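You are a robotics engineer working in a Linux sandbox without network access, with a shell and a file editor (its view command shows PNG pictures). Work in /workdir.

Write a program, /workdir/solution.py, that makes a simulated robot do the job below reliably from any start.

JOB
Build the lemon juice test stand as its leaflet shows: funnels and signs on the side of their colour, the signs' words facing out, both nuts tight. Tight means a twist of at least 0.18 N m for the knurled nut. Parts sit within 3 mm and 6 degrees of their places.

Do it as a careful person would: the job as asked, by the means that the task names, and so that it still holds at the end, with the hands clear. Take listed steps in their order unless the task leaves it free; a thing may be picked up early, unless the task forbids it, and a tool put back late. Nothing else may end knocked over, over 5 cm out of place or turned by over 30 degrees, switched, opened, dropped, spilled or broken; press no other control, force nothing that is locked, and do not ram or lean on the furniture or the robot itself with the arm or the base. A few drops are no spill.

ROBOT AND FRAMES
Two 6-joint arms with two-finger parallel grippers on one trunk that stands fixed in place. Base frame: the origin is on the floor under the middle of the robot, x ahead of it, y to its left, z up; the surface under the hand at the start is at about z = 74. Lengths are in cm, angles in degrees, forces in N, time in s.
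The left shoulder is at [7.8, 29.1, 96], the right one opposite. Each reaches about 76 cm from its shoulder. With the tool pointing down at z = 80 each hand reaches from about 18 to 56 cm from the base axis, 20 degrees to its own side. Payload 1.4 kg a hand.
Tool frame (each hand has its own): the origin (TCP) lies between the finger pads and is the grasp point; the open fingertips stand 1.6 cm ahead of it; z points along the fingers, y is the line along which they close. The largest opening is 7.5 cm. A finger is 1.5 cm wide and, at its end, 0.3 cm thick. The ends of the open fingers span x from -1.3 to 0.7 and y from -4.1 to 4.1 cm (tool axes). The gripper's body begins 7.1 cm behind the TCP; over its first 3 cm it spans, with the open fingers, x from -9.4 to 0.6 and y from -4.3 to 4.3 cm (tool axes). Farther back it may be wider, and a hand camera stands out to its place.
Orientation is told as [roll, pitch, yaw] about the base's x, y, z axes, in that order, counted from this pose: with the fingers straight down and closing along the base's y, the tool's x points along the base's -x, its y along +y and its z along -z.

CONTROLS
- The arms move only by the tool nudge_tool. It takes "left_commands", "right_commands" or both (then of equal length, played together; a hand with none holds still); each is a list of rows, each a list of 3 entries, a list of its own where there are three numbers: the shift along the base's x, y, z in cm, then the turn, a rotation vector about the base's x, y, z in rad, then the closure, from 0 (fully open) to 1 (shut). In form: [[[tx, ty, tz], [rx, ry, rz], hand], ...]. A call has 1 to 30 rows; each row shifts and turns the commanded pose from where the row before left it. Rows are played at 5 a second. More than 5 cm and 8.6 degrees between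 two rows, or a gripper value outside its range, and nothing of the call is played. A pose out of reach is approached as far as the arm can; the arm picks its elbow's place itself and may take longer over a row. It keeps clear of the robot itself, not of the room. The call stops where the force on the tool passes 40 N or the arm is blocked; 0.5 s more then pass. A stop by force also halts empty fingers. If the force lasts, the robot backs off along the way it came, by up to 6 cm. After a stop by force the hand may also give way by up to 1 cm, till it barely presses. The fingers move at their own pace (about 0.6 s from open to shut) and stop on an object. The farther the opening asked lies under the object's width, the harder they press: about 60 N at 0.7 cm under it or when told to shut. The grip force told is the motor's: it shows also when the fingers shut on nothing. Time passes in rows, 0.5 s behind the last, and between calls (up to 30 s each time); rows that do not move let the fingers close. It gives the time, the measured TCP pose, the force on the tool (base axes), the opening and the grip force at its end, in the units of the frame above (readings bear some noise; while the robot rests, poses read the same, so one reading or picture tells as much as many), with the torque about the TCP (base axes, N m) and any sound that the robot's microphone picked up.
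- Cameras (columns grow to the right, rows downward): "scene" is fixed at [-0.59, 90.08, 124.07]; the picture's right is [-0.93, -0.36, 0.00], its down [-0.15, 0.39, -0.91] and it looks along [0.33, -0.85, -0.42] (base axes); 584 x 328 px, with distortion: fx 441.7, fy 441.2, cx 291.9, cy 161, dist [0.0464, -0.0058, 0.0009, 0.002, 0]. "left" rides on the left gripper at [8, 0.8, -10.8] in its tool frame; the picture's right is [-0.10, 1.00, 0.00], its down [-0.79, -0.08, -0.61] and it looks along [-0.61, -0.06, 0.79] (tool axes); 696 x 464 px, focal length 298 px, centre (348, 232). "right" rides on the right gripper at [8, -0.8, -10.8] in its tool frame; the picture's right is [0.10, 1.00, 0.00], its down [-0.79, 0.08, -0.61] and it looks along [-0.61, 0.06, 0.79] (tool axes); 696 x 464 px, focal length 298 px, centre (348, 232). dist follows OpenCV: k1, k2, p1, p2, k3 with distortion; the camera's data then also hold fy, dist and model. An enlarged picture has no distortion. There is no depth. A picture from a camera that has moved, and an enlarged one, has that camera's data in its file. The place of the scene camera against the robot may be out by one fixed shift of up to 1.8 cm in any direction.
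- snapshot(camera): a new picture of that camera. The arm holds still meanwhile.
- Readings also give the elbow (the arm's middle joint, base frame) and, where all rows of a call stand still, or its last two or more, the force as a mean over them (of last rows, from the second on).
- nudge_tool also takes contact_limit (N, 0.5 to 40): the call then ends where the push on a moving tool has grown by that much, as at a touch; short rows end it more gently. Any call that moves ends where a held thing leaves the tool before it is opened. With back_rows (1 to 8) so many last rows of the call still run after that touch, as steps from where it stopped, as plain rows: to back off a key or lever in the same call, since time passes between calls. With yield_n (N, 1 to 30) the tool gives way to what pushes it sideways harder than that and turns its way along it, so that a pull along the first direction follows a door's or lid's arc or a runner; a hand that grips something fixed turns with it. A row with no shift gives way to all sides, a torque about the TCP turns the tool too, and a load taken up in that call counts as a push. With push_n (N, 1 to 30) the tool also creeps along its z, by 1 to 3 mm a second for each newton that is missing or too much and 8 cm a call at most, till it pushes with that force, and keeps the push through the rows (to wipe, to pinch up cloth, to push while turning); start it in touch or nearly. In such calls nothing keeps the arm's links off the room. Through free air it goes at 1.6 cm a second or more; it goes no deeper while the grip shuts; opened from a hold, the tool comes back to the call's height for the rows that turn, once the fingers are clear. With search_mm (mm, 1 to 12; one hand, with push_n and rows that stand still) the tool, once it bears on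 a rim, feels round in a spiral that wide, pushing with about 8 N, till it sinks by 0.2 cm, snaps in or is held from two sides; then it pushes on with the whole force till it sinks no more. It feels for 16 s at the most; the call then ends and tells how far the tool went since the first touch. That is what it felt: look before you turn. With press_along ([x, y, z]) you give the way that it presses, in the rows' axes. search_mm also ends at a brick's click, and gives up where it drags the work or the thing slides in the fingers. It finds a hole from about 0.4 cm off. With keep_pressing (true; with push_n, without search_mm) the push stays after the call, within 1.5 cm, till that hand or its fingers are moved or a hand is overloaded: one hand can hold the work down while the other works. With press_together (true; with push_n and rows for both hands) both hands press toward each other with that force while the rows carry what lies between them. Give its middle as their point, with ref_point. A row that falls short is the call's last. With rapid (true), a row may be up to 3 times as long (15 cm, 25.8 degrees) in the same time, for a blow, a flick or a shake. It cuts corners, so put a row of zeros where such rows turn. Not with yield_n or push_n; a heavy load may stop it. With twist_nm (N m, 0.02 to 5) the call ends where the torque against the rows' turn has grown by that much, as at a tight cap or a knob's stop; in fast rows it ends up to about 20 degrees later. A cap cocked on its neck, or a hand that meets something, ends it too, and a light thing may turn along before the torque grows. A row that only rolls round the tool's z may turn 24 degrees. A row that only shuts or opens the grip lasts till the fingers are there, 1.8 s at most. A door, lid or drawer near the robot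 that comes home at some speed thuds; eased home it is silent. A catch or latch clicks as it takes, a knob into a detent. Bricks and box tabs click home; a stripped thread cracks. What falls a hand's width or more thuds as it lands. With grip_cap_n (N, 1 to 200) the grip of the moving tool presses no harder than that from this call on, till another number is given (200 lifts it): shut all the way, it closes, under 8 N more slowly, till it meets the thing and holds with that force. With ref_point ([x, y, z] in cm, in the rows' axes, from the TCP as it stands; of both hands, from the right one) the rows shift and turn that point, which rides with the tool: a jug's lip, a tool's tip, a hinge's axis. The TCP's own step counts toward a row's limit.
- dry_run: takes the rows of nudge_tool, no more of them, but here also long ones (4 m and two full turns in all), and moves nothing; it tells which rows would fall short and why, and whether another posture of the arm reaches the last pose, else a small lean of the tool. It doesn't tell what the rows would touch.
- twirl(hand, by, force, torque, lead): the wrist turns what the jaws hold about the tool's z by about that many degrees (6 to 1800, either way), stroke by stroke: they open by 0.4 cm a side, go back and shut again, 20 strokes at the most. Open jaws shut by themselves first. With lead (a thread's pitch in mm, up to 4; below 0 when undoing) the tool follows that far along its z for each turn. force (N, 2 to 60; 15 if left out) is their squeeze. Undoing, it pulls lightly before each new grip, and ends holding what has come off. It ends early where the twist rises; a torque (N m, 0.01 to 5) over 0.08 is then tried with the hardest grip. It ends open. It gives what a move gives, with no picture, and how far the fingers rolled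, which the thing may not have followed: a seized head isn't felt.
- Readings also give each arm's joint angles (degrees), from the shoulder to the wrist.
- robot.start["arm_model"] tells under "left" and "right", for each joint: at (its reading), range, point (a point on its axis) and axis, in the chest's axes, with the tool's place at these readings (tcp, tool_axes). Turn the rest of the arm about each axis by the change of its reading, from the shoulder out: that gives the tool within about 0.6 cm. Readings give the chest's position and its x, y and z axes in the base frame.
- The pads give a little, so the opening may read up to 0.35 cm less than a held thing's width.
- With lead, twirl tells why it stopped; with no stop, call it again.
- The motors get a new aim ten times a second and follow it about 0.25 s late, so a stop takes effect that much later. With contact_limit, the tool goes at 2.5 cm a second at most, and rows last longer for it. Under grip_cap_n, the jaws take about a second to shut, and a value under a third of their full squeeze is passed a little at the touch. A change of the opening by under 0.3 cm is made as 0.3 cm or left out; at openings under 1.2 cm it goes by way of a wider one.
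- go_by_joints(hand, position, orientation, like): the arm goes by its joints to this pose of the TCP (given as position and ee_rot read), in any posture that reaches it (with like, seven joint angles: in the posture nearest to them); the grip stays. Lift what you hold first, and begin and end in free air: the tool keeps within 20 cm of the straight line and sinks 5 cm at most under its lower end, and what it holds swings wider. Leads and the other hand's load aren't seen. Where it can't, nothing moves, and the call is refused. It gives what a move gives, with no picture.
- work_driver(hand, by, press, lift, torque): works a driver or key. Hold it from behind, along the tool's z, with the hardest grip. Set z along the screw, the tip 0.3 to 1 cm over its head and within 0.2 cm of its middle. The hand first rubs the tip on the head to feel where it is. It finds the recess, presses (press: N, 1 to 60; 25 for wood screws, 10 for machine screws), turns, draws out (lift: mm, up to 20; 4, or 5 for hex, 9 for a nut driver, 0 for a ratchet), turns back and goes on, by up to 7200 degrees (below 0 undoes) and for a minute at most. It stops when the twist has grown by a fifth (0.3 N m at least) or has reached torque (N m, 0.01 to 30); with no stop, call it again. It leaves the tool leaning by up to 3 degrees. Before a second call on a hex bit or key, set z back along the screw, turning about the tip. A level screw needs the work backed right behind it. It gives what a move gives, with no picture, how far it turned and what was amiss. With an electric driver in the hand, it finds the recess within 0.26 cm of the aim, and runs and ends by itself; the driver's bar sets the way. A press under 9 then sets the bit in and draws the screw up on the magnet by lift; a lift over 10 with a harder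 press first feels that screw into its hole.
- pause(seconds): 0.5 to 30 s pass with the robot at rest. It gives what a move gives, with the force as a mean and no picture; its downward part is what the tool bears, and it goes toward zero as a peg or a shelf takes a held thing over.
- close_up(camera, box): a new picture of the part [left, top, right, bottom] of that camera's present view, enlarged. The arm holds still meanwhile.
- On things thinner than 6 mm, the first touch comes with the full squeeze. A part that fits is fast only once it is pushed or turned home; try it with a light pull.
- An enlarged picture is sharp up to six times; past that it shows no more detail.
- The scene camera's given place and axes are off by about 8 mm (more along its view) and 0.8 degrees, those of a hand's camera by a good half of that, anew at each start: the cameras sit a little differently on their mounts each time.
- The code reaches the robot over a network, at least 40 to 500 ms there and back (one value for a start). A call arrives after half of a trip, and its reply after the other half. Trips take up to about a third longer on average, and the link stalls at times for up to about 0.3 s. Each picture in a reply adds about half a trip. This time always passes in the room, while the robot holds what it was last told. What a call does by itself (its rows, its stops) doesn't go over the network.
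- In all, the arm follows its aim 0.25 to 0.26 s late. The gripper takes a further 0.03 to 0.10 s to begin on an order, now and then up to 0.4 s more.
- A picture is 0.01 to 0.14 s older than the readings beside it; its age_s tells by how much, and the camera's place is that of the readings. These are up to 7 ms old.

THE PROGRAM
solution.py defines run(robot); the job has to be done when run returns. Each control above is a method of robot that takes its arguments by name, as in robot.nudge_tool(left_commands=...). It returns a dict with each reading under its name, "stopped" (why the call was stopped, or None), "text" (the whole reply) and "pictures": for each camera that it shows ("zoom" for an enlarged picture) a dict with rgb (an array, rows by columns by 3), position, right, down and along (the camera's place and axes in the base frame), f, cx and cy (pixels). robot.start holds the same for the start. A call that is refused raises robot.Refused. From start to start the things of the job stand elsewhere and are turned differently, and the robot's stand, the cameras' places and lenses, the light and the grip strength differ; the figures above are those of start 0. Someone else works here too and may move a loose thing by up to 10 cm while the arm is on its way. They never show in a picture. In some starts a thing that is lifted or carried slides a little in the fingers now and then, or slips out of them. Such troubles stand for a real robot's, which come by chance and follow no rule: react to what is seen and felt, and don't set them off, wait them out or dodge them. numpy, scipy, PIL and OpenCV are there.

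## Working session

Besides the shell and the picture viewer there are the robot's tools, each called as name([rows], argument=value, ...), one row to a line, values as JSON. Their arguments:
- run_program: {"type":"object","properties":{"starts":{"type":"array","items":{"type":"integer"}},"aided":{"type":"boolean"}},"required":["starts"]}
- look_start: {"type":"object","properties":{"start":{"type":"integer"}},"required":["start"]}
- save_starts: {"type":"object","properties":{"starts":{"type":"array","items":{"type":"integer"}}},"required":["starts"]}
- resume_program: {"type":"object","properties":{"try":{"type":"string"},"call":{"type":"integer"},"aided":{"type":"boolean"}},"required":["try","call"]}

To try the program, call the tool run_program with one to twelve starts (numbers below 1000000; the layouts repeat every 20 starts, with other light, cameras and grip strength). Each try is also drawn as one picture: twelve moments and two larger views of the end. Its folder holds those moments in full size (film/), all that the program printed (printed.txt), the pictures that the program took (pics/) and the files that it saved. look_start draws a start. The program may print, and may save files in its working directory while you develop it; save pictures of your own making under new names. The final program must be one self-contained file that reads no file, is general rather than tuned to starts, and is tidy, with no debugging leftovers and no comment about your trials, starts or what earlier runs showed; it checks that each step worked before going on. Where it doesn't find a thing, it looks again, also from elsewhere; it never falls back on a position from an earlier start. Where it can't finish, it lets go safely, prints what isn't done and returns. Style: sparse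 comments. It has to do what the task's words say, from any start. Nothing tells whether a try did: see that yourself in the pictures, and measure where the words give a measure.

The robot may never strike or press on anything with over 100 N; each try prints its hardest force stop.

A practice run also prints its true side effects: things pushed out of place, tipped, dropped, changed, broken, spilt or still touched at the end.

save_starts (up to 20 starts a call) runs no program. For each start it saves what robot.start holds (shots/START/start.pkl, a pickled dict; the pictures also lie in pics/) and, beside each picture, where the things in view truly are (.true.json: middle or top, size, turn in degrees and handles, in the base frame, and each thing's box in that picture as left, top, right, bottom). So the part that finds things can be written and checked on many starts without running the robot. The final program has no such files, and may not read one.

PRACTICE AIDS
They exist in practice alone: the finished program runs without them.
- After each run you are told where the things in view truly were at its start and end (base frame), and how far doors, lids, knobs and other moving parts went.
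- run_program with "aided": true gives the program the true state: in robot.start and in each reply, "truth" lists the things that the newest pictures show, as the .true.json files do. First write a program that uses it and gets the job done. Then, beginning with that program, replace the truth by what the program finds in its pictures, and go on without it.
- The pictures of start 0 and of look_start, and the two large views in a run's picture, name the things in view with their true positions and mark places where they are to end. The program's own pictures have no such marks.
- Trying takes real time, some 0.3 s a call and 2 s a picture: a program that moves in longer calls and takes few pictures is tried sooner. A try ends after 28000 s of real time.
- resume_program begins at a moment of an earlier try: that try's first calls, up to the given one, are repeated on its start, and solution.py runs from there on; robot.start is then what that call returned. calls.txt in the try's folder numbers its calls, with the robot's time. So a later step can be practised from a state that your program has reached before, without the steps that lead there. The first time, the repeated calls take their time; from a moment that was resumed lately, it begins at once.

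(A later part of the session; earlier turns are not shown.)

```bash
cd /workdir && cat src/k_job.py
```

```text
# ---------------------------------------------------------------- the job

class Seat:
    """A place in the stand: on top of its supports, at an offset in the first one's frame."""

    def __init__(self, room, kind, side):
        self.room, self.kind, self.side = room, kind, side
        self.colour = ("red" if side > 0 else "blue") if kind in ("sign", "funnel") else kind
        self.name = kind + {1: " on the red side", 0: "", -1: " on the blue side"}[side]
        self.part, self.done = None, False

    def below(self, kind, side=None):
        return next(s.part for s in self.room.seats if s.kind == kind and side in (None, s.side))

    def above(self):
        """The filled seat that is stacked on this one."""
        kind = dict(funnel="sieve", sieve="cone").get(self.kind)
        return next((s for s in self.room.seats if (s.kind, s.side) == (kind, self.side) and s.part), None)

    @property
    def support(self):
        if self.kind in ("nut", "funnel"):
            return self.below("bridge")
        if self.kind in ("sieve", "cone"):
            return self.below("funnel" if self.kind == "sieve" else "sieve", self.side)
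        return self.room.parts[0]

    def pose(self):
        slab, T, s = self.room.parts[0].pose, self.support.pose, self.side
        if self.kind in ("nut", "funnel"):
            T = T @ turn(Z, 180 * (abs(yaw_of(inv(slab) @ T)) > 90))
        x, y, rim = dict(
            sign=(SLOT_X, SLOT_Y, SLAB_TOP), glass=(RING_X, ROW_Y, SLAB_TOP), post=(SOCKET_X, ROW_Y, SLAB_TOP),
            bridge=(0, ROW_Y, SLAB_TOP - DEPTH["post"] + POST_TOP), nut=(SOCKET_X, 0, POST_TOP - POST_WOOD),
            funnel=(RING_X, 0, BRIDGE_TOP), sieve=(0, 0, FUNNEL_TOP), cone=(0, 0, 3.2))[self.kind]
        T = T @ shift(s * x, y, rim - DEPTH[self.kind])
        return standing(*T[:3, 3], yaw_of(slab)) if self.kind == "sieve" else T

    def askew(self, part):
        return abs(wrap(yaw_of(inv(self.pose()) @ part.pose), part.shape.period)) if part.shape.period else 0

    def takes(self, part):
        miss, low = inv(self.pose()) @ part.pose, -0.45 - THREAD * (self.kind == "nut")
        return part.keyed and norm(miss[:2, 3]) < 0.7 and low < miss[2, 3] < 0.45 and self.askew(part) < 4.5 and lean_of(miss) < 6


def make_seats(room):
    return [Seat(room, kind, side) for kind in ("sign", "glass", "post", "bridge", "nut", "funnel", "sieve", "cone")
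            for side in ((0,) if kind == "bridge" else (1, -1))]


def next_seat(room):
    return next((seat for seat in room.seats if not seat.done), None)


def see_turn(room, seat, views):
    """Notes how far a funnel, a sieve or a cone has turned in its seat, if the views agree; a cone takes its sieve along."""
    part = seat.part
    fits = [fit_resting(room, part, [view], 0.3, DOUBT.get(part.kind, 8), vertical=0.25) for view in views]
    turns = [wrap(yaw_of(inv(part.pose) @ fit.pose), 30 if part.kind == "cone" else part.shape.period) for fit in fits if fit.good]
    say('    TURN', part.name, np.array(turns), round(seat.askew(part), 1)) #dev
    if len(turns) > 1 and np.ptp(turns) < 4:
        for turning in (part, seat.support) if part.kind == "cone" else (part,):
            turning.pose = turning.pose @ turn(Z, np.median(turns))


def check_stand(room, views):
    """Follows the slab if it has moved, seeks each part that the views should show but don't, and reopens spoilt seats."""
    slab, strays = room.parts[0], []
    sightings = [fit.pose for fit in map(slab_in, views) if fit]
    if sightings and all(norm(step_to(slab.pose, T) * [1, 1, 0, 0, 0, 0.25]) > 1 for T in sightings):
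        move = standing(*sightings[0][:2, 3], slab.pose[2, 3], yaw_of(sightings[0])) @ inv(slab.pose)
        for part in [p for p in room.parts if p.done or p is slab]:
            part.pose = move @ part.pose
    stacked = [seat for seat in room.seats if seat.part and seat.kind in ("funnel", "sieve", "cone")]
    for seat in stacked:
        if seat.kind != "sieve" or not seat.above():
            see_turn(room, seat, views)
    for part in [p for p in room.parts[1:] if views and p.kind != "rack" and not room.holder(p)]:
        others = in_the_way(room, part)
        view, = best_views(views, part.shape, part.pose, others, 1)
        if share_seen(view, part.shape, part.pose, others) > 0.6 and norm(part.pose[:3, 3] - view.eye) < 55:
            fit = fit_resting(room, part, [view], 0.4, DOUBT.get(part.kind, 2), vertical=0.25)
            say('    CHECK', part.name, part.done, round(fit.match, 2), round(fit.weakest, 2), fit.count, round(norm(part.pose[:3, 3] - view.eye))) #dev
            if fit.match < 0.2:
                with contextlib.suppress(Lost):
                    find_again(room, part)
                    strays.append(part)
    for seat in room.seats[::-1]:
        if seat.part and (not seat.takes(seat.part) if seat.part in strays else seat in stacked and seat.askew(seat.part) > 5):
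            reopen(room, seat)


def reopen(room, seat):
    """Gives up a seat, after taking off what is stacked on its part."""
    say('    REOPEN', seat.name, step_to(seat.pose(), seat.part.pose)) #dev
    above = seat.above()
    if above:
        rider = above.part
        reopen(room, above)
        rider.keyed = rider.kind != "cone"
        put_aside(room, rider)
    if seat.part:
        seat.part.done, seat.part, seat.done = False, None, False


def recover(room, arm, part, guesses):
    """Draws the hand back from where a part has gone astray, and finds it and all that it has moved."""
    with contextlib.suppress(Trouble):
        arm.line(arm.tool @ shift(z=-BACK_OFF))
    check_stand(room, find_again(room, part, *guesses))


def step_on(room, part, goals, seat=None):
    """Takes the next step toward one of the goals, in a seat or on the table; tells if the part is there."""
    empty_hands(room, part)
    steps = Planner(room, part, goals).steps()
    (how, arm, grasp, pose), origin = steps[0], part.pose
    say(room.robot.t, len(room.robot.log), part.name, [(h, a.name, round(180 - lean_of(g.pose)), T[:2, 3]) for h, a, g, T in steps]) #dev
    try:
        if how == "pick":
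            pick(room, arm, part, grasp)
        elif seat and not part.keyed:
            show_to_mate(room, room.holder(part))
            return False
        elif how == "air":
            hand_over(room, part, arm, grasp, pose)
        elif how == "table" or not seat:
            set_down(room, arm, pose)
        else:
            insert(room, arm, seat, pose)
            let_go(room, arm, pose)
            say('    result', step_to(seat.pose(), part.pose), seat.takes(part)); truth(part.kind) #dev
            return seat.takes(part)
        return how == "seat"
    except Trouble as trouble:
        say('    TROUBLE', trouble) #dev
        part.setbacks.append((arm, pose @ grasp.pose))
        with contextlib.suppress(Trouble):
            if isinstance(trouble, Astray):
                recover(room, arm, part, [origin, pose])
                return bool(seat) and seat.takes(part)
            if isinstance(trouble, Amiss):
                part.keyed = part.keyed and part.kind != "cone"
                check_stand(room, look_round(room, seat.support, seat.pose()[:3, 3], closely=seat.kind in ("sieve", "cone")))
        return False


def put_aside(room, part, places=None):
    places = free_poses(room, part) if places is None else places
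    if not (places and any(step_on(room, part, places) for _ in range(10))):
        raise NoWay(f"there is no place for the {part.name}")


def empty_hands(room, but=None):
    for arm in room.arms:
        if arm.load and arm.load[0] is not but and not room.holder(but):
            put_aside(room, arm.load[0])


def make_way(room, part, goals):
    """Moves aside the nearest loose part that keeps the hands from this one; tells if there was one."""
    parts = room.parts
    loose = [p for p in parts if p is not part and not p.done and p.kind not in ("slab", "rack", "sign")]
    loose.sort(key=lambda p: norm(p.pose[:2, 3] - part.pose[:2, 3]))
    for count, other in enumerate(loose[:4]):
        with contextlib.suppress(NoWay):
            try:
                room.parts = [p for p in parts if p not in loose[:count + 1]]
                Planner(room, part, goals).steps()
            finally:
                room.parts = parts
            put_aside(room, other, free_poses(room, other, keep_out=[(drum((20, 0), (20, 9)), upright(part.pose))]))
            return True
    return False


def look_ahead(room):
    """Moves aside, while there is room for it, each part that the growing stand would keep the hands from."""
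    future = copy.copy(room)
    future.parts, future.seats = [p for p in room.parts if p.kind in ("slab", "rack")], make_seats(future)
    for seat in future.seats:
        for part in room.parts:
            if part.kind == seat.kind not in ("sign", "post") and seat.side < 1 and not within_grasp(future, part, [part.pose]):
                say('AHEAD', part.name, part.pose[:2, 3]) #dev
                with contextlib.suppress(NoWay):
                    put_aside(room, part, within_grasp(future, part, free_poses(room, part)[::1 if part.kind == "bridge" else 5]))
        seat.part = Part(seat.kind, seat.pose())
        future.parts.append(seat.part)


def find_missing(room):
    listed = collections.Counter((part.kind, part.colour) for part in room.parts)
    for kind, colour in (collections.Counter((seat.kind, seat.colour) for seat in room.seats) - listed).elements():
        part = Part(kind, standing(45, 0), None if colour == kind else colour)
        find_again(room, part)
        room.parts.append(part)


def fill(room, seat):
    """Puts a part in the seat, unless an earlier seat turns out to be empty."""
    free = [p for p in room.parts if (p.kind, p.colour) == (seat.kind, seat.colour) and not p.done]
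    part = min(free, key=lambda p: (not room.holder(p), norm(p.pose[:2, 3] - seat.pose()[:2, 3])))
    for _ in range(24):
        goals = turned(seat.pose(), 30 if part.kind == "cone" and not part.keyed else part.shape.period)
        try:
            if step_on(room, part, goals, seat):
                part.done, seat.part = True, part
        except NoWay:
            if not make_way(room, part, goals):
                if part.margin < 0.5:
                    raise
                part.margin = 0.4
        if seat.part or seat is not next_seat(room):
            return
    raise Trouble(f"the {part.name} could not be put in its place")


def fasten(room, seat):
    empty_hands(room)
    try:
        screw_on(room, seat)
        seat.done = True
    except Trouble as trouble:
        say('    TROUBLE', trouble) #dev
        for arm in room.arms:
            arm.grip(NUT_OPENING)
        with contextlib.suppress(Trouble):
            find_again(room, seat.part)
        if not seat.takes(seat.part):
            reopen(room, seat)


def build(room):
    """Fills the seats in their order and looks the stand over, till nothing is left to do."""
    for _ in range(len(room.seats) + 14):
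        seat = next_seat(room)
        if not seat:
            bridge = room.seats[0].below("bridge")
            with contextlib.suppress(Trouble):
                check_stand(room, look_round(room, bridge, bridge.pose[:3, 3]))
            if not next_seat(room):
                return
            continue
        if not seat.part:
            fill(room, seat)
        if seat.part and seat.kind == "nut":
            fasten(room, seat)
        else:
            seat.done = bool(seat.part)
        checkpoint(room, f'{seat.kind}{seat.side}') #dev


def lay_down(room, arm):
    """Lowers a part that can't be set down squarely onto a free place, just as it hangs, and lets go."""
    (part, held), start = arm.load, arm.tool
    centres, radii = room.balls(arm, arm.q[None], arm.grasp.opening, arm.load)
    for place in free_poses(room, part)[::12]:
        tool = shift(*(place - start @ held)[:2, 3], TABLE - (centres[0, :, 2] - radii).min()) @ start
        with contextlib.suppress(NoWay):
            room.travel(arm, arm.joints(shift(z=3) @ tool))
            arm.line(tool, 0.5, free=False)
            part.pose, arm.load = arm.tool @ held, None
            arm.grip(arm.grasp.opening)
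            arm.line(arm.tool @ shift(z=-BACK_OFF))
        if not arm.load:
            return


def withdraw(room):
    """Sets down whatever is still held and draws both hands back."""
        empty_hands(room)
    for arm in room.arms + room.arms[:1]:
            if arm.load:
                lay_down(room, arm)
            room.park(arm)


def run(robot):
    room = Room(robot)
    room.seats = make_seats(room)
    try:
        survey(room)
        find_missing(room)
        checkpoint(room, 'survey') #dev
        look_ahead(room)
        build(room)
    except Exception as trouble:
        say(traceback.format_exc()) #dev
        print(f"Stopped: {trouble}.")
    withdraw(room)
    left = [seat.name for seat in room.seats if not seat.done]
    print("Not done: " + ", ".join(left) if left else "The stand is built.")
```

```bash
cd /workdir && cat src/b_arm.py && cat dev/q3.py && cat dev/rec.py
```

```text
# ---------------------------------------------------------------- the arms

JOINT_LOW = np.array([-140, -85, 5, -87, -87, -117.0])
JOINT_HIGH = np.array([140, 115, 172, 87, 87, 117.0])
UPPER_ARM, FOREARM, FOREARM_BEND = 26.4, np.hypot(6, 24.5), np.degrees(np.arctan2(6, 24.5))
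# With the elbow straighter than this, the joints' friction reads as a large force.
STRETCHED = 33
WRIST_TO_TCP = shift(4.4, 0, 16.63)
FULL_OPENING = 7.5
FRICTION = np.array([0.65, 0.5, 1.06, 1.15, 1.25, 1.0])
SWING_PLAY, GEAR_GIVE = 0.18, 0.06
STIFFNESS = np.array([80, 80, 80, 10, 10, 10.0])
PULSE_START, PULSE_SLOPE = 1.35, 1.8


def chain(side, q):
    """Frames of the elbow, the pitch joint, the wrist and the tool."""
    q = np.moveaxis(np.asarray(q, float), -1, 0)
    elbow = shift(6, 30 * side, 96) @ turn(Z, q[0]) @ shift(2) @ turn(Y, q[1]) @ shift(z=UPPER_ARM)
    pitch = elbow @ turn(Y, q[2]) @ shift(-6, 0, 24.5)
    wrist = pitch @ turn(Y, q[3]) @ shift(z=7.4) @ turn(X, q[4])
    return elbow, pitch, wrist, wrist @ turn(Z, q[5]) @ WRIST_TO_TCP


def forward(side, q):
    return chain(side, q)[-1]


def inverse(side, T):
    """Joint angles for a tool pose; NaN where it is out of reach."""
    w = (T @ inv(WRIST_TO_TCP))[..., :3, 3] - [6, 30 * side, 96]
    swing = np.degrees(np.arctan2(w[..., 1], w[..., 0]))
    M = turn(Z, -swing) @ T
    pitch = np.degrees(np.arctan2(M[..., 0, 2], M[..., 2, 2])) % 360
    lean = np.degrees(np.arcsin(np.clip(-M[..., 1, 2], -1, 1)))
    roll = yaw_of(turn(X, -lean) @ turn(Y, -pitch) @ M)
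    x = np.hypot(w[..., 0], w[..., 1]) - 2 - 7.4 * np.sin(np.radians(pitch))
    z = w[..., 2] - 7.4 * np.cos(np.radians(pitch))
    c = (x * x + z * z - UPPER_ARM ** 2 - FOREARM ** 2) / (2 * UPPER_ARM * FOREARM)
    e = np.arccos(np.where(np.abs(c) <= 1, c, np.nan))
    shoulder = np.degrees(np.arctan2(x, z) - np.arctan2(FOREARM * np.sin(e), UPPER_ARM + FOREARM * np.cos(e)))
    elbow = np.degrees(e) + FOREARM_BEND
    return np.stack([swing, shoulder, elbow, pitch - shoulder - elbow, lean, roll], -1)


def jacobian(side, q, point=np.eye(4)):
    return step_to(forward(side, q) @ point, forward(side, q + 0.01 * np.eye(6)) @ point).T / 0.01


def leeway(q):
    """Degrees left to the nearest joint limit, or to the stretched elbow."""
    room = np.minimum(q - JOINT_LOW, JOINT_HIGH - q).min(-1)
    return np.nan_to_num(np.minimum(room, (q[..., 2] - STRETCHED) / 2), nan=-99.0)


def loading(q):
    """Friction and sag of each joint as angles; both grow with the weight that it bears."""
    a = np.radians(np.cumsum(q[1:4]))
    wrist = (0.089 + 0.067 * np.cos(np.radians(q[4]))) * np.sin(a[2])
    elbow = wrist + 0.55 * np.sin(a[1] - 0.24)
    shoulder = elbow + 0.9 * np.sin(a[0])
    return FRICTION + [0, 1.25 * abs(shoulder), 0, 4 * abs(wrist), 0, 0], np.array([0, -0.35 * shoulder, -0.3 * elbow, 0, 0, 0])


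def nominal_mount(side):
    """The hand camera's pose in its tool frame."""
    T = shift(8.0, 0.77 * side, -10.77)
    axes = [[-0.0972 * side, 0.9953, -0.001], [-0.7866, -0.077 * side, -0.6126], [-0.6098, -0.0596 * side, 0.7903]]
    T[:3, :3] = Rotation.from_matrix(np.transpose(axes)).as_matrix()
    return T


def paces(count, ramp=5):
    """Steps, as shares of the top speed, that ease in and out."""
    k = np.arange(count) + 0.5
    return np.minimum(1, np.minimum(k, count - k) / ramp)


class Arm:
    """One arm: its readings, its calibration and moves that allow for the joints' friction."""

    def __init__(self, robot, name):
        self.robot, self.name = robot, name
        self.side = 1 if name == "left" else -1
        self.mount = nominal_mount(self.side)
        self.errors = np.zeros(15)
        self.gain, self.bias = np.ones(6), np.zeros(6)
        self.threshold = np.full((2, 6), PULSE_START)
        self.load = self.grasp = self.mate = None
        self.read(robot.start, None)
        self.opening = FULL_OPENING

    def pose_read(self):
        T = shift(*self.reading[0])
        T[:3, :3] = Rotation.from_euler("xyz", self.reading[1], degrees=True).as_matrix()
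        return T @ turn(Y, 180)

    def read(self, reply, command):
        """Joint angles, sharpened by the finer reading of the tool's place and freed of the gears' play."""
        j, s = reply[self.name + "_joint angles"], -self.side
        q = np.array([s * j[0], j[1], j[3], j[4], s * (j[5] - 90), s * j[6]])
        self.reading = reply[self.name + "_position"], reply[self.name + "_ee_rot"]
        weight = 1 / np.array([0.012] * 3 + [0.04] * 3)
        A = np.vstack([jacobian(self.side, q) * weight[:, None], np.eye(6) / 0.035])
        b = np.r_[step_to(forward(self.side, q), self.pose_read()) * weight, np.zeros(6)]
        q = q + np.linalg.lstsq(A, b, rcond=None)[0]
        self.command = q if command is None else command
        strain = self.command - q - loading(q)[1]
        self.q = q - np.r_[np.clip(2 * strain[0], -SWING_PLAY, SWING_PLAY), GEAR_GIVE * strain[1:]]
        self.width = reply[self.name + "_grip_width"]

    def tool_at(self, q, errors=None):
        """errors: six joint offsets, the shift of the arm's foot, six for the camera's mount."""
        errors = self.errors if errors is None else errors
        return shift(*errors[6:9]) @ forward(self.side, q + errors[:6])

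    def camera_mount(self, errors=None):
        return moved(self.mount, (self.errors if errors is None else errors)[9:])

    def joints(self, T):
        return inverse(self.side, shift(*-self.errors[6:9]) @ T) - self.errors[:6]

    @property
    def friction(self):
        return self.gain * loading(self.q)[0]

    @property
    def sag(self):
        return self.bias + loading(self.q)[1]

    @property
    def rest(self):
        """A command that strains nothing but keeps the swing joint's play taken up."""
        return self.q + self.sag + np.eye(6)[0] * np.copysign(0.65 * self.friction[0], self.command[0] - self.q[0])

    @property
    def tool(self):
        return self.tool_at(self.q)

    def rows(self, commands):
        commands = np.vstack([self.command, commands])
        commands[1:] = np.clip(commands[1:], JOINT_LOW, JOINT_HIGH)
        commands[1:, 2] = np.maximum(commands[1:, 2], FOREARM_BEND + 2)
        T = forward(self.side, commands)
        self.command = commands[-1]
        closure = float(np.clip(1 - self.opening / FULL_OPENING, 0, 1))
        return [[d[:3].tolist(), np.radians(d[3:]).tolist(), closure] for d in step_to(T[:-1], T[1:])]

    def send(self, commands, **options):
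        return send({self: commands}, **options)

    def with_lead(self, path):
        """Commands that run ahead of each joint by as much as its friction holds it back."""
        commands, last, way = [], self.q.copy(), np.zeros(6)
        lead = self.command - self.q
        way[0] = np.copysign(0.65, lead[0])
        for q in path:
            going = np.abs(q - last) > 0.12
            way = np.where(going, np.sign(q - last), way)
            last = np.where(going, q, last)
            friction, sag = loading(q)
            lead = lead + np.clip(self.bias + sag + way * self.gain * friction - lead, -1.6, 1.6)
            commands.append(q + lead)
        self.way = way
        return np.array(commands)

    def learn(self, travelled):
        clear = np.abs(travelled) > 0.6
        miss = np.clip(self.command - self.q - self.way * self.friction - self.sag, -0.4, 0.4) * clear
        self.bias[1:] = np.clip(self.bias + 0.15 * miss, -0.4, 0.4)[1:]
        self.gain = np.clip(self.gain + 0.15 * miss * self.way, 0.6, 1.5)

    def timed(self, corners, speed):
        """Rows along a joint path, easing in and out; speed is the top step in cm a row."""
        corners = np.vstack([self.q, corners])
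        fine = np.concatenate([np.linspace(a, b, 6)[1:] for a, b in zip(corners[:-1], corners[1:])])
        fine = np.vstack([self.q, fine])
        T = forward(self.side, fine)
        d = step_to(T[:-1], T[1:])
        length = np.maximum.reduce([norm(d[:, :3]), 0.65 * norm(d[:, 3:]), 0.5 * np.abs(np.diff(fine, axis=0)).max(1)])
        s = np.r_[0, np.cumsum(length + 1e-6)]
        calls = int(s[-1] / (25 * speed)) + 1
        count = next(n for n in range(4, 31) if paces(n).sum() * speed * calls >= s[-1])
        t = np.cumsum(np.tile(paces(count), calls))
        t *= s[-1] / t[-1]
        return np.stack([np.interp(t, s, fine[:, j]) for j in range(6)], 1)

    def follow(self, corners, speed=3.2, free=True, **options):
        start = self.q
        for _ in range(2):
            path = self.timed(corners, speed)
            before = path[max(0, len(path) - 5)] if len(path) > 5 else self.q.copy()
            reply = self.send(self.with_lead(path), **options)
            # Taking up the joints' friction at the start can pass for a blocked arm.
            if "blocked" not in (reply["stopped"] or "") or np.abs(self.q - start).max() > 3:
                break
        if free and not reply["stopped"]:
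            self.learn(path[-1] - before)
        return reply

    def straight(self, A, B):
        d = step_to(A, B)
        n = int(max(norm(d[:3]), 0.3 * norm(d[3:])) / 1.0) + 1
        return self.joints(moved(A, np.linspace(0, 1, n + 1)[1:, None] * d))

    def line(self, T, speed=1.2, **options):
        path = self.straight(self.tool, T)
        if not np.isfinite(path).all() or leeway(path[-1]) < -5:
            raise NoWay("a pose is out of reach")
        return self.follow(path, speed, **options)

    def pulse(self, step):
        """Jerks each joint of the wrist just hard enough to slip by its small step."""
        way, before = np.sign(step), self.q.copy()
        rest = np.where(way, self.rest + step / 2, self.command)
        which = (way > 0).astype(int), np.arange(6)
        self.send([rest, rest + way * self.threshold[which] * self.friction + PULSE_SLOPE * step, rest])
        made = way * (self.q - before)
        short = np.clip(PULSE_SLOPE * (np.abs(step) - made), -0.5, 0.5) + 0.1 * (made < 0.02)
        self.threshold[which] = np.clip(self.threshold[which] + 0.45 * short * np.abs(way), 0.6, 2.4)

    def steps_to(self, goal, point, tolerance, radius):
        """Steps of the shoulder and the wrist that bring a point riding with the tool to the goal."""
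        weight = 1 / np.array([tolerance, tolerance, 0.01, 2.0, 2.0, min(3.0, np.degrees(tolerance / radius))])
        J = jacobian(self.side, self.q, point) * weight[:, None]
        miss = step_to(self.tool @ point, goal) * weight
        options = []
        for wrist in itertools.product((0, 1), repeat=3):
            A = J * (0, 1, 0, *wrist)
            step = np.linalg.solve(A.T @ A + 0.01 * np.eye(6), A.T @ miss)
            options.append((norm(miss - A @ step) ** 2 + 1.0 * sum(wrist), step))
        return min(options, key=lambda option: option[0])[1]

    def trim(self, goal, point, tolerance=0.035, tries=7, radius=3.0):
        """Sets the wrist so that the shoulder alone would bring the point to the goal."""
        self.relax()
        self.threshold += 0.2 * (PULSE_START - self.threshold)
        for _ in range(tries):
            step = self.steps_to(goal, point, tolerance, radius) * [0, 0, 0, 1, 1, 1]
            if not step.any():
                break
            self.pulse(np.clip(step, -0.9, 0.9))
        say('     trim', _, step_to(self.tool @ point, goal)) #dev

    def sink(self, depth, point):
        """Lowers by the shoulder alone; with the other joints at rest, friction can't bend the path."""
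        angle = -depth / jacobian(self.side, self.q, point)[2, 1]
        lead = self.q[1] + self.sag[1] + np.sign(angle) * self.friction[1]
        commands = np.tile(self.command, (5, 1))
        commands[:, 1] = lead + angle * np.linspace(0, 1, 5)
        return self.send(commands)

    def settle(self, tool):
        """Takes up what friction has left of the way to a pose."""
        self.trim(tool, np.eye(4), 0.08, 4)
        for _ in range(2):
            if not -0.25 < self.tool[2, 3] - tool[2, 3] < 0.15:
                self.sink(self.tool[2, 3] - tool[2, 3], np.eye(4))
                say('    sank', step_to(self.tool, tool)) #dev

    def bracing(self, force, point, q=None):
        """How far the joints must be commanded past their place for a point of the tool to exert a force."""
        J = jacobian(self.side, self.q if q is None else q, point)
        return np.degrees(np.degrees(J[:3]).T @ force / 100 / STIFFNESS)

    def wiggle(self, force, point, rows=8, strength=1.3):
        """Presses down while the wrist shakes off its friction."""
        push = self.bracing(np.array([0, 0, -force]), point)
        push[1:3] += np.sign(push[1:3]) * self.friction[1:3]
        k = np.arange(rows)[:, None]
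        shake = np.hstack([np.zeros((rows, 3)), np.cos(k * np.pi / 2 + np.array([0, 1, 0.5]) * np.pi / 2)])
        fade = np.minimum(1, (rows - 1 - k) / 2)
        return self.send(self.rest + push * np.minimum(1, (k + 1) / 3) + strength * fade * shake * self.friction)

    def relax(self):
        return self.send([self.rest])

    def reset(self):
        """Commands the pose that the tool has, after the robot has changed the command by itself."""
        place, turned_to = self.reading
        command = inverse(self.side, self.pose_read())
        command = command if np.isfinite(command).all() else self.q
        try:
            self.read(self.robot.go_by_joints(hand=self.name, position=place, orientation=turned_to), command)
        except self.robot.Refused:
            self.command = command

    def grip(self, opening, force=None):
        self.opening = opening
        return self.send([self.command], **({} if force is None else {"grip_cap_n": force}))


def send(commands, **options):
    """Plays joint commands on one arm or both; a stop leaves each arm commanded where it stands."""
    arms, count = list(commands), max(len(c) for c in commands.values())
    paths = np.array([np.vstack([arm.command, c, np.tile(c[-1], (count - len(c), 1))]) for arm, c in commands.items()])
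    tools = forward(1, paths)
    steps = step_to(tools[:, :-1], tools[:, 1:])
    pieces = np.maximum(norm(steps[..., :3]) / 4.7, norm(steps[..., 3:]) / 8.2).max(0).astype(int) + 1
    paths = np.concatenate([np.linspace(paths[:, i], paths[:, i + 1], n + 1, axis=1)[:, 1:] for i, n in enumerate(pieces)], 1)
    for start in range(0, paths.shape[1], 30):
        rows = {arm.name + "_commands": arm.rows(path[start:start + 30]) for arm, path in zip(arms, paths)}
        reply = arms[0].robot.nudge_tool(**rows, **options)
        for arm in (arms[0], arms[0].mate):
            arm.read(reply, None if reply["stopped"] else arm.command)
        short = "out of reach" in reply["text"]
        if short or reply["stopped"]:
            say('   RESET', [t for t in reply['text'].split('\n') if 'out of reach' in t]) #dev
            for arm in (arms[0], arms[0].mate) if reply["stopped"] else arms:
                arm.reset()
        for arm in (arms[0], arms[0].mate):
            if arm.load and ("left the tool" in (reply["stopped"] or "") or arm.width < 0.3 * arm.grasp.width):
                part, held = arm.load
                part.pose, arm.load = arm.tool @ held, None
                say('    DROP', part.name, part.pose[:3, 3]); truth(part.kind) #dev
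                raise Astray(f"the {part.name} has slipped out")
        if short or reply["stopped"]:
            break
    return reply

# true offsets (base axes, mm) from the slab's nominal places at each checkpoint
import pickle,glob,sys,numpy as np
tot={}
for d in sum([sorted(glob.glob(f'runs/{int(a):03d}_start*')) for a in sys.argv[1:]],[]):
    L=pickle.load(open(d+'/log.pkl','rb'));cks={int(f.split('ck_')[1][:4]):f.split('_')[-1][:-4] for f in glob.glob(d+'/ck_*')};last={};slab=None;out=[]
    for c,l in enumerate(L):
        for t in (l and l[2].get('truth')) or []:
            if 'slab' in t['name']: slab=t
            k={87.0:'B',87.9:'F',91.2:'S',92.7:'C'}.get(t['centre'][2])
            if slab and k:
                a=np.radians(slab['yaw']);R=np.array([[np.cos(a),-np.sin(a)],[np.sin(a),np.cos(a)]]);p=np.array(t['centre'][:2])
                if k=='F': b=np.radians(t['yaw']);p=p+.93*np.array([-np.sin(b),np.cos(b)])
                s=0 if k=='B' else np.sign((R.T@(p-slab['centre'][:2]))[0]);last[k,s]=10*(p-slab['centre'][:2]-R@[5.2*s,1])
        n=cks.get(c,'')
        if n[:4] in('funn','siev','cone'):
            s=int(n.lstrip('funelsivco'));out.append(n+' '+' '.join(f'{k}{last[k,s][0]:+.1f},{last[k,s][1]:+.1f}' for k in 'FSC' if (k,s) in last))
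            for k in 'FSC':
                if (k,s) in last: tot.setdefault((n[:4],k),[]).append(np.hypot(*last[k,s]))
    if out and '-q' not in sys.argv: print(d[5:],'B',last.get(('B',0),np.zeros(2)).round(1),' | '.join(o for o in out if o[0]!='f'))
for k,v in tot.items(): print(k,len(v),np.round([np.mean(v),np.max(v)],2))
import pickle, time, base64, zlib, traceback, io
np.set_printoptions(precision=2, suppress=True, linewidth=220)
def say(*a):
    print(*[str(x).replace('array(','').replace('np.float64','') for x in a],file=open('say.txt','a'))
class Rec:
    def __init__(s,robot,base=0):
        s._r=robot;s.start=robot.start;s.Refused=robot.Refused;s.log=[None]*base+[('start',{},s.strip(robot.start))];s.t=0;s.views=[]
    def strip(s,r):
        r=dict(r)
        if 'pictures' in r: r['pictures']={k:{a:b for a,b in p.items() if a!='rgb'} for k,p in r['pictures'].items()}
        return r
    def __getattr__(s,name):
        if name.startswith('__'): raise AttributeError(name)
        def f(**kw):
            try: r=getattr(s._r,name)(**kw)
            except s.Refused as e:
                s.log.append((name,kw,{'refused':str(e)}));say('   REFUSED',len(s.log)-1,e);raise
            s.log.append((name,kw,s.strip(r)));s.t=r.get('time_s',s.t);s.last=r
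            if r.get('stopped'): say('   STOP',len(s.log)-1,r['stopped'])
            for l in r.get('text','').split('\n'):
                if 'sound' in l or 'heard' in l: say('   SOUND',len(s.log)-1,l)
            return r
        return f
    def save(s): pickle.dump(s.log,open('log.pkl','wb'))
class _P(pickle.Pickler):
    def persistent_id(s,o):
        if isinstance(o,type) and globals().get(o.__name__) is o and o.__module__==Room.__module__: return ('c',o.__name__)
        if type(o).__name__=='Rec': return ('r',)
        if isinstance(o,Shape):
            for k,v in SHAPES.items():
                if v is o: return ('s',k)
def dumps(o):
    b=io.BytesIO();_P(b).dump(o);return b.getvalue()
def loads(data,robot):
    class U(pickle.Unpickler):
        def persistent_load(s,p): return robot if p[0]=='r' else globals()[p[1]] if p[0]=='c' else SHAPES[p[1]]
    return U(io.BytesIO(data)).load()
class Halt(BaseException): pass
STOP_AT=None;STATE=None
def checkpoint(room,name):
    n=len(room.robot.log)-1
    open(f'ck_{n:04d}_{name}.pkl','wb').write(dumps(room));say('CK',n,name,room.robot.t,round(time.time()-T0),round(time.process_time()))
    if name==STOP_AT: raise Halt()
T0=time.time()
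_Fit=Fit
class Fit(_Fit):
    def __init__(s,shape,guess,spread,views,others=(),*a,**k):
        super().__init__(shape,guess,spread,views,others,*a,**k)
        kind=[n for n,v in SHAPES.items() if v is shape]
        if kind and REC and all(hasattr(v,'call') for v in views):
            with open('fits.pkl','ab') as f: f.write(dumps(dict(kind=kind[0],guess=guess,spread=s.spread,pose=s.pose,match=s.match,others=[(o.corners,T) for o,T in others],views=[dict(call=v.call,f=v.f,centre=v.centre,pose=v.pose,hands=[(o.corners,T) for o,T in v.hands]) for v in views])))
_look=Room.look
def _looked(room,arm,points=None):
    v=_look(room,arm,points);v.call=len(room.robot.log)-1;cv2.imwrite(f'p{v.call}.png',v.rgb[:,:,::-1]);return v
Room.look=_looked
REC=None
_run=run
def run(robot):
    global REC
    REC=r=Rec(robot,STATE[0] if STATE else 0)
    try:
        if STATE: resumed(loads(zlib.decompress(base64.b64decode(STATE[1])),r))
        else: _run(r)
    except Halt: pass
    except Exception:
        say(traceback.format_exc());print(traceback.format_exc()[-600:])
    finally: r.save()
def truth(*names):
    for l in REC.log[:-6:-1]:
        if l and l[2].get('truth'):
            T=l[2]['truth'];T=T['things'] if isinstance(T,dict) and 'things' in T else T
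            say('    TRUE',[tuple(v for k,v in t.items() if k not in('box','size','foot_top_z')) for t in T if any(n in t['name'] for n in names)]);return
def fresh(room):
    room.arms[0].mate,room.arms[1].mate=room.arms[::-1]
    for p in room.parts: p.shape=SHAPES[p.kind];p.margin=getattr(p,'margin',.85)
    for a in room.arms:
        if not hasattr(a,'gain'): a.gain,a.bias,a.threshold=np.ones(6),np.zeros(6),np.full((2,6),1.35)
def resumed(room):
    fresh(room)
    try: look_ahead(room) if not room.seats[0].done else None;build(room)
    except (Trouble,Lost): say(traceback.format_exc())
    withdraw(room)
```

```bash
cd /workdir && cat src/c_shapes.py | sed -n 90,215p; ls runs | tail -60 | tr '\n' ' '
```

```text
        [block((-14.2, 14.2), (-2.8, 2.8), (0, BRIDGE_TOP))],
        [frame(14.19, 2.79, z, (40, 12)) for z in (0, BRIDGE_TOP)]
        + [circle(r, z, n, s * x, 0) for z in (0, BRIDGE_TOP) for s in both for r, x, n in ((1.89, RING_X, 32), (0.355, SOCKET_X, 12))],
        grid((-13.5, -11, -8.5, -2, 0, 2, 8.5, 11, 13.5), (-2.1, 0, 2.1), [BRIDGE_TOP]), period=180)
    plate = np.vstack([grid((-2.8, 2.8), (-0.2, 0.2), (0.12, 4.6)), grid((-2.68, 2.68), (-0.08, 0.08), [0])])
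    sign = Shape(
        [Solid(plate)], [], np.vstack([grid((-2.4, -1.2, 0, 1.2, 2.4), [0], (1.5, 4.3)), grid((-2.5, 2.5), [0], (2.4, 3.4))]),
        period=360, creases=creases(plate, 0.19))
    post = Shape(
        [block((-0.9, 0.9), (-0.9, 0.9), (0, POST_WOOD)), drum((0.3, POST_WOOD), (0.3, 13.85), (0.2, POST_TOP))],
        [uprights(0.895, 0.895, 0.1, POST_WOOD, 16), frame(0.895, 0.895, POST_WOOD, (4, 4)), frame(0.9, 0.9, 0.1, (5, 5)),
         circle(0.2, POST_TOP + 0.02, 8)],
        grid([0], [0], np.linspace(3.5, 11, 10)), [(0.293, POST_WOOD, 0.293, 13.85)], 90)
    glass = Shape(
        [drum((1.87, 0), (2.2, 7.6))],
        [circle(2.2, 7.6, 40), circle(1.95, 7.6, 30), circle(1.87, 0, 36)]
        + [circle(1.87 + 0.043 * z, z, 12) for z in (1.6, 2.64, 3.68, 4.72)],
        np.vstack([ring(1.2, z, 5) for z in (1.2, 3, 5, 6.8)]), [(1.87, 0, 2.2, 7.6)])
    nut = Shape(
        [drum((0.9, 0), (0.9, 0.4)), drum((1.22, 0.4), (1.22, NUT_TOP))],
        [circle(1.21, NUT_TOP, 36), circle(0.341, NUT_TOP, 20), circle(1.24, 0.39, 36), circle(0.341, 0, 20), circle(0.91, 0, 26)],
        np.vstack([ring(0.8, NUT_TOP, 8), ring(0.6, 0.5, 4)]), [(1.24, 0.4, 1.24, NUT_TOP)])
    funnel = Shape(
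        [drum((1.83, 0), (1.83, 2.34)), drum((1.83, 2.34), (4.25, 4.19), (4.25, FUNNEL_TOP)),
         block((-0.7, 0.7), (-6.1, -4.1), (4.34, 5.33))],
        [circle(4.25, FUNNEL_TOP, 56), circle(3.935, FUNNEL_TOP, 40), circle(4.25, 4.19, 40), circle(1.83, 0, 32),
         frame(0.697, 0.95, 5.33, (4, 6), 0, -5.15), frame(0.697, 0.95, 4.34, (4, 6), 0, -5.15),
         uprights(0.697, 0, 4.34, 5.33, 2, 0, -6.1)],
        ring(3.4, 5.0, 14), [(1.83, 0, 1.83, 2.34), (1.83, 2.34, 4.25, 4.19)], 360)
    sieve = Shape(
        [drum((3.4, 0), (3.8, 1)), drum((4.3, 1.0), (4.3, 1.3)), block((-0.66, 0.66), (-0.66, 0.66), (1, 3.0))],
        [circle(4.3, 1.3, 56), circle(3.54, 1.3, 40), circle(4.3, 1.0, 30), frame(0.503, 0.503, 3.2, (4, 4)),
         frame(0.664, 0.664, 3.0, (3, 3)), uprights(0.664, 0.664, 1.3, 3.0, 6)],
        np.vstack([ring(3.9, 1.3, 12), ring(1.8, 0.5, 6)]), period=90)
    ribs = np.stack([ring(r, z, 12) for r, z in CONE_RIB], 1)
    socket = Shape([block((-2, 2), (-2, 2), (0, 1))], [frame(0.69, 0.69, 0, (8, 8))], None)
    cone = Shape(
        [Solid(np.vstack([*ribs, ring(2.4, 0, 24)]))],
        [circle(2.395, 0, 72)] + [edge(a, b, 2 if a[2] < 3 else 1, 0.25) for rib in ribs for a, b in zip(rib, rib[1:])],
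        np.vstack([ring(1.6, 1, 6), ring(1.3, 3, 6), ring(0.3, 4.6, 2)]), period=90)
    rack = Shape(
        [block((-8.5, 8.5), (-5, 5), (0, 2.4))], [frame(8.5, 5, 2.4, (20, 12)), frame(8.5, 5, 0, (20, 12))],
        grid([0], [0], [2.4]), period=360)
    board = [on_leaflet(y, up) for y, up in ((-21, 0), (21, 0), (21, 29.7), (-21, 29.7))]
    leaflet = Shape(
        [Solid(board + [(x, y, 0) for x in (0, 17) for y in (-21, 21)])],
        [edge(board[i - 1], board[i], 30, 0.03) for i in range(4)], None, period=360)
    return dict(leaflet=leaflet, slab=slab, bridge=bridge, sign=sign, post=post, glass=glass, nut=nut,
                funnel=funnel, sieve=sieve, cone=cone, socket=socket, rack=rack)


def joined(*placed):
    """One shape out of several, given as (kind, offset)."""
    solids = [Solid(s.corners + offset) for kind, offset in placed for s in SHAPES[kind].solids]
    edges = [SHAPES[kind].edges + np.pad(offset, (0, 3)) for kind, offset in placed]
    folds = np.vstack([SHAPES[kind].creases + np.pad(offset, (0, 9)) for kind, offset in placed])
    return Shape(solids, edges, None, period=360, creases=folds)


SHAPES = make_shapes()
SHAPES["frame"] = joined(("slab", np.zeros(3)), *(("post", np.array([s * SOCKET_X, ROW_Y, SLAB_TOP - 1.6])) for s in (-1, 1)))


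def finger_back(z):
    return -0.67 - 0.95 * (1.6 - z)


def finger_thickness(z):
    return np.interp(z, (-5.8, -2.4, -1, 1.6), (3.0, 1.25, 0.65, 0.25))


def finger_solid(z0, z1, s):
    return Solid([(x, s * y, z) for z in (z0, z1) for x in (finger_back(z), 0.6) for y in (0, finger_thickness(z))])


FINGERS = {s: [finger_solid(1.6, -1, s), finger_solid(-1, -7.1, s)] for s in (-1, 1)}
PALM = block((-9.4, 1.15), (-4.6, 4.6), (-10.2, -6.65))
WRIST = block((-9, -1), (-3.4, 3.4), (-22, -10.2))
CAMERA = Solid(np.vstack([grid((7, 10.2), (-2.4, 2.4), (-13.2, -10)), grid([-1], (-1.6, 1.6), (-13.6, -11.4))]))


def hand_solids(T, opening):
    return [(PALM, T), (WRIST, T)] + [(f, T @ shift(y=s * opening / 2)) for s in (-1, 1) for f in FINGERS[s]]


def finger_edges(opening):
    """The outline of both fingertips as the hand's own camera sees it."""
    found = []
    for s in (-1, 1):
        y = s * (opening / 2 + 0.12)
        found += [edge((finger_back(1.6), y, 1.6), (finger_back(-2), y, -2), 14),
                  edge((finger_back(1.6), y, 1.6), (0.6, y, 1.6), 6, 0.2),
                  edge((0.6, y, 1.6), (0.6, y + s * 0.25, 1.6), 4, 0.35),
                  edge((0.6, y + s * 0.25, 1.6), (0.6, y + s * 0.6, -1), 12)]
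    return np.vstack(found)


def hand_balls(side, opening):
    """Balls (x, y, z, radius, 1 for the fingers' ends) that fill the hand and its camera."""
    balls = []
    for z in (1.5, 0.7, -0.2, -1.2, -2.4, -3.8, -5.6):
        half = finger_thickness(z) / 2
        for x in np.linspace(0.6 - half, finger_back(z) + half, 2 if z > 1 else 3 if z > -2 else 4):
            balls += [(x, s * (opening / 2 + half), z, half, z > -2) for s in (-1, 1)]
    balls += [(x, y, -8.6, 1.7, 0) for x in (-8, -5.6, -3.2, -0.8) for y in (-3.1, 0, 3.1)]
    balls += [(-4.4, 0, z, 3.6, 0) for z in (-11.5, -14.5, -17.5)] + [(-8, 0, -11, 2, 0)]
    balls += [(8.6, 0.8 * side, -11.6, 1.8, 0)] + [(x, 0.6 * side, -12.3, 1.0, 0) for x in (6.6, 4.6, 2.6, 0.6)]
    return np.array(balls)


class Part:
    def __init__(self, kind, pose, colour=None):
        self.kind, self.pose, self.colour = kind, pose, colour or kind
        self.shape = SHAPES[kind]
        self.name = f"{colour} {kind}" if colour else kind
        self.done, self.keyed = False, kind != "cone"
        self.setbacks, self.margin = [], 0.85

    def solids(self, pose=None):
        return [(s, self.pose if pose is None else pose) for s in self.shape.solids]


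def corners_of(part, pose=None):
    return apply(part.pose if pose is None else pose, part.shape.corners)


057_start197 057_start203 058_start184 059_start204 059_start205 059_start206 059_start207 059_start208 059_start209 059_start210 059_start211 059_start212 059_start213 059_start214 059_start215 060_start213 060_start233 060_start253 060_start273 061_start221 061_start223 061_start224 061_start226 061_start227 061_start228 061_start229 061_start230 061_start232 061_start237 061_start293 061_start313 062_start224 063_start227 064_start313 065_start181 066_start240 066_start241 066_start242 066_start243 066_start244 066_start245 066_start246 066_start247 066_start248 066_start249 066_start250 066_start251 067_start251 068_start251 068_start252 068_start254 068_start255 068_start256 068_start257 068_start258 068_start259 068_start260 068_start268 068_start271 068_start333 
```

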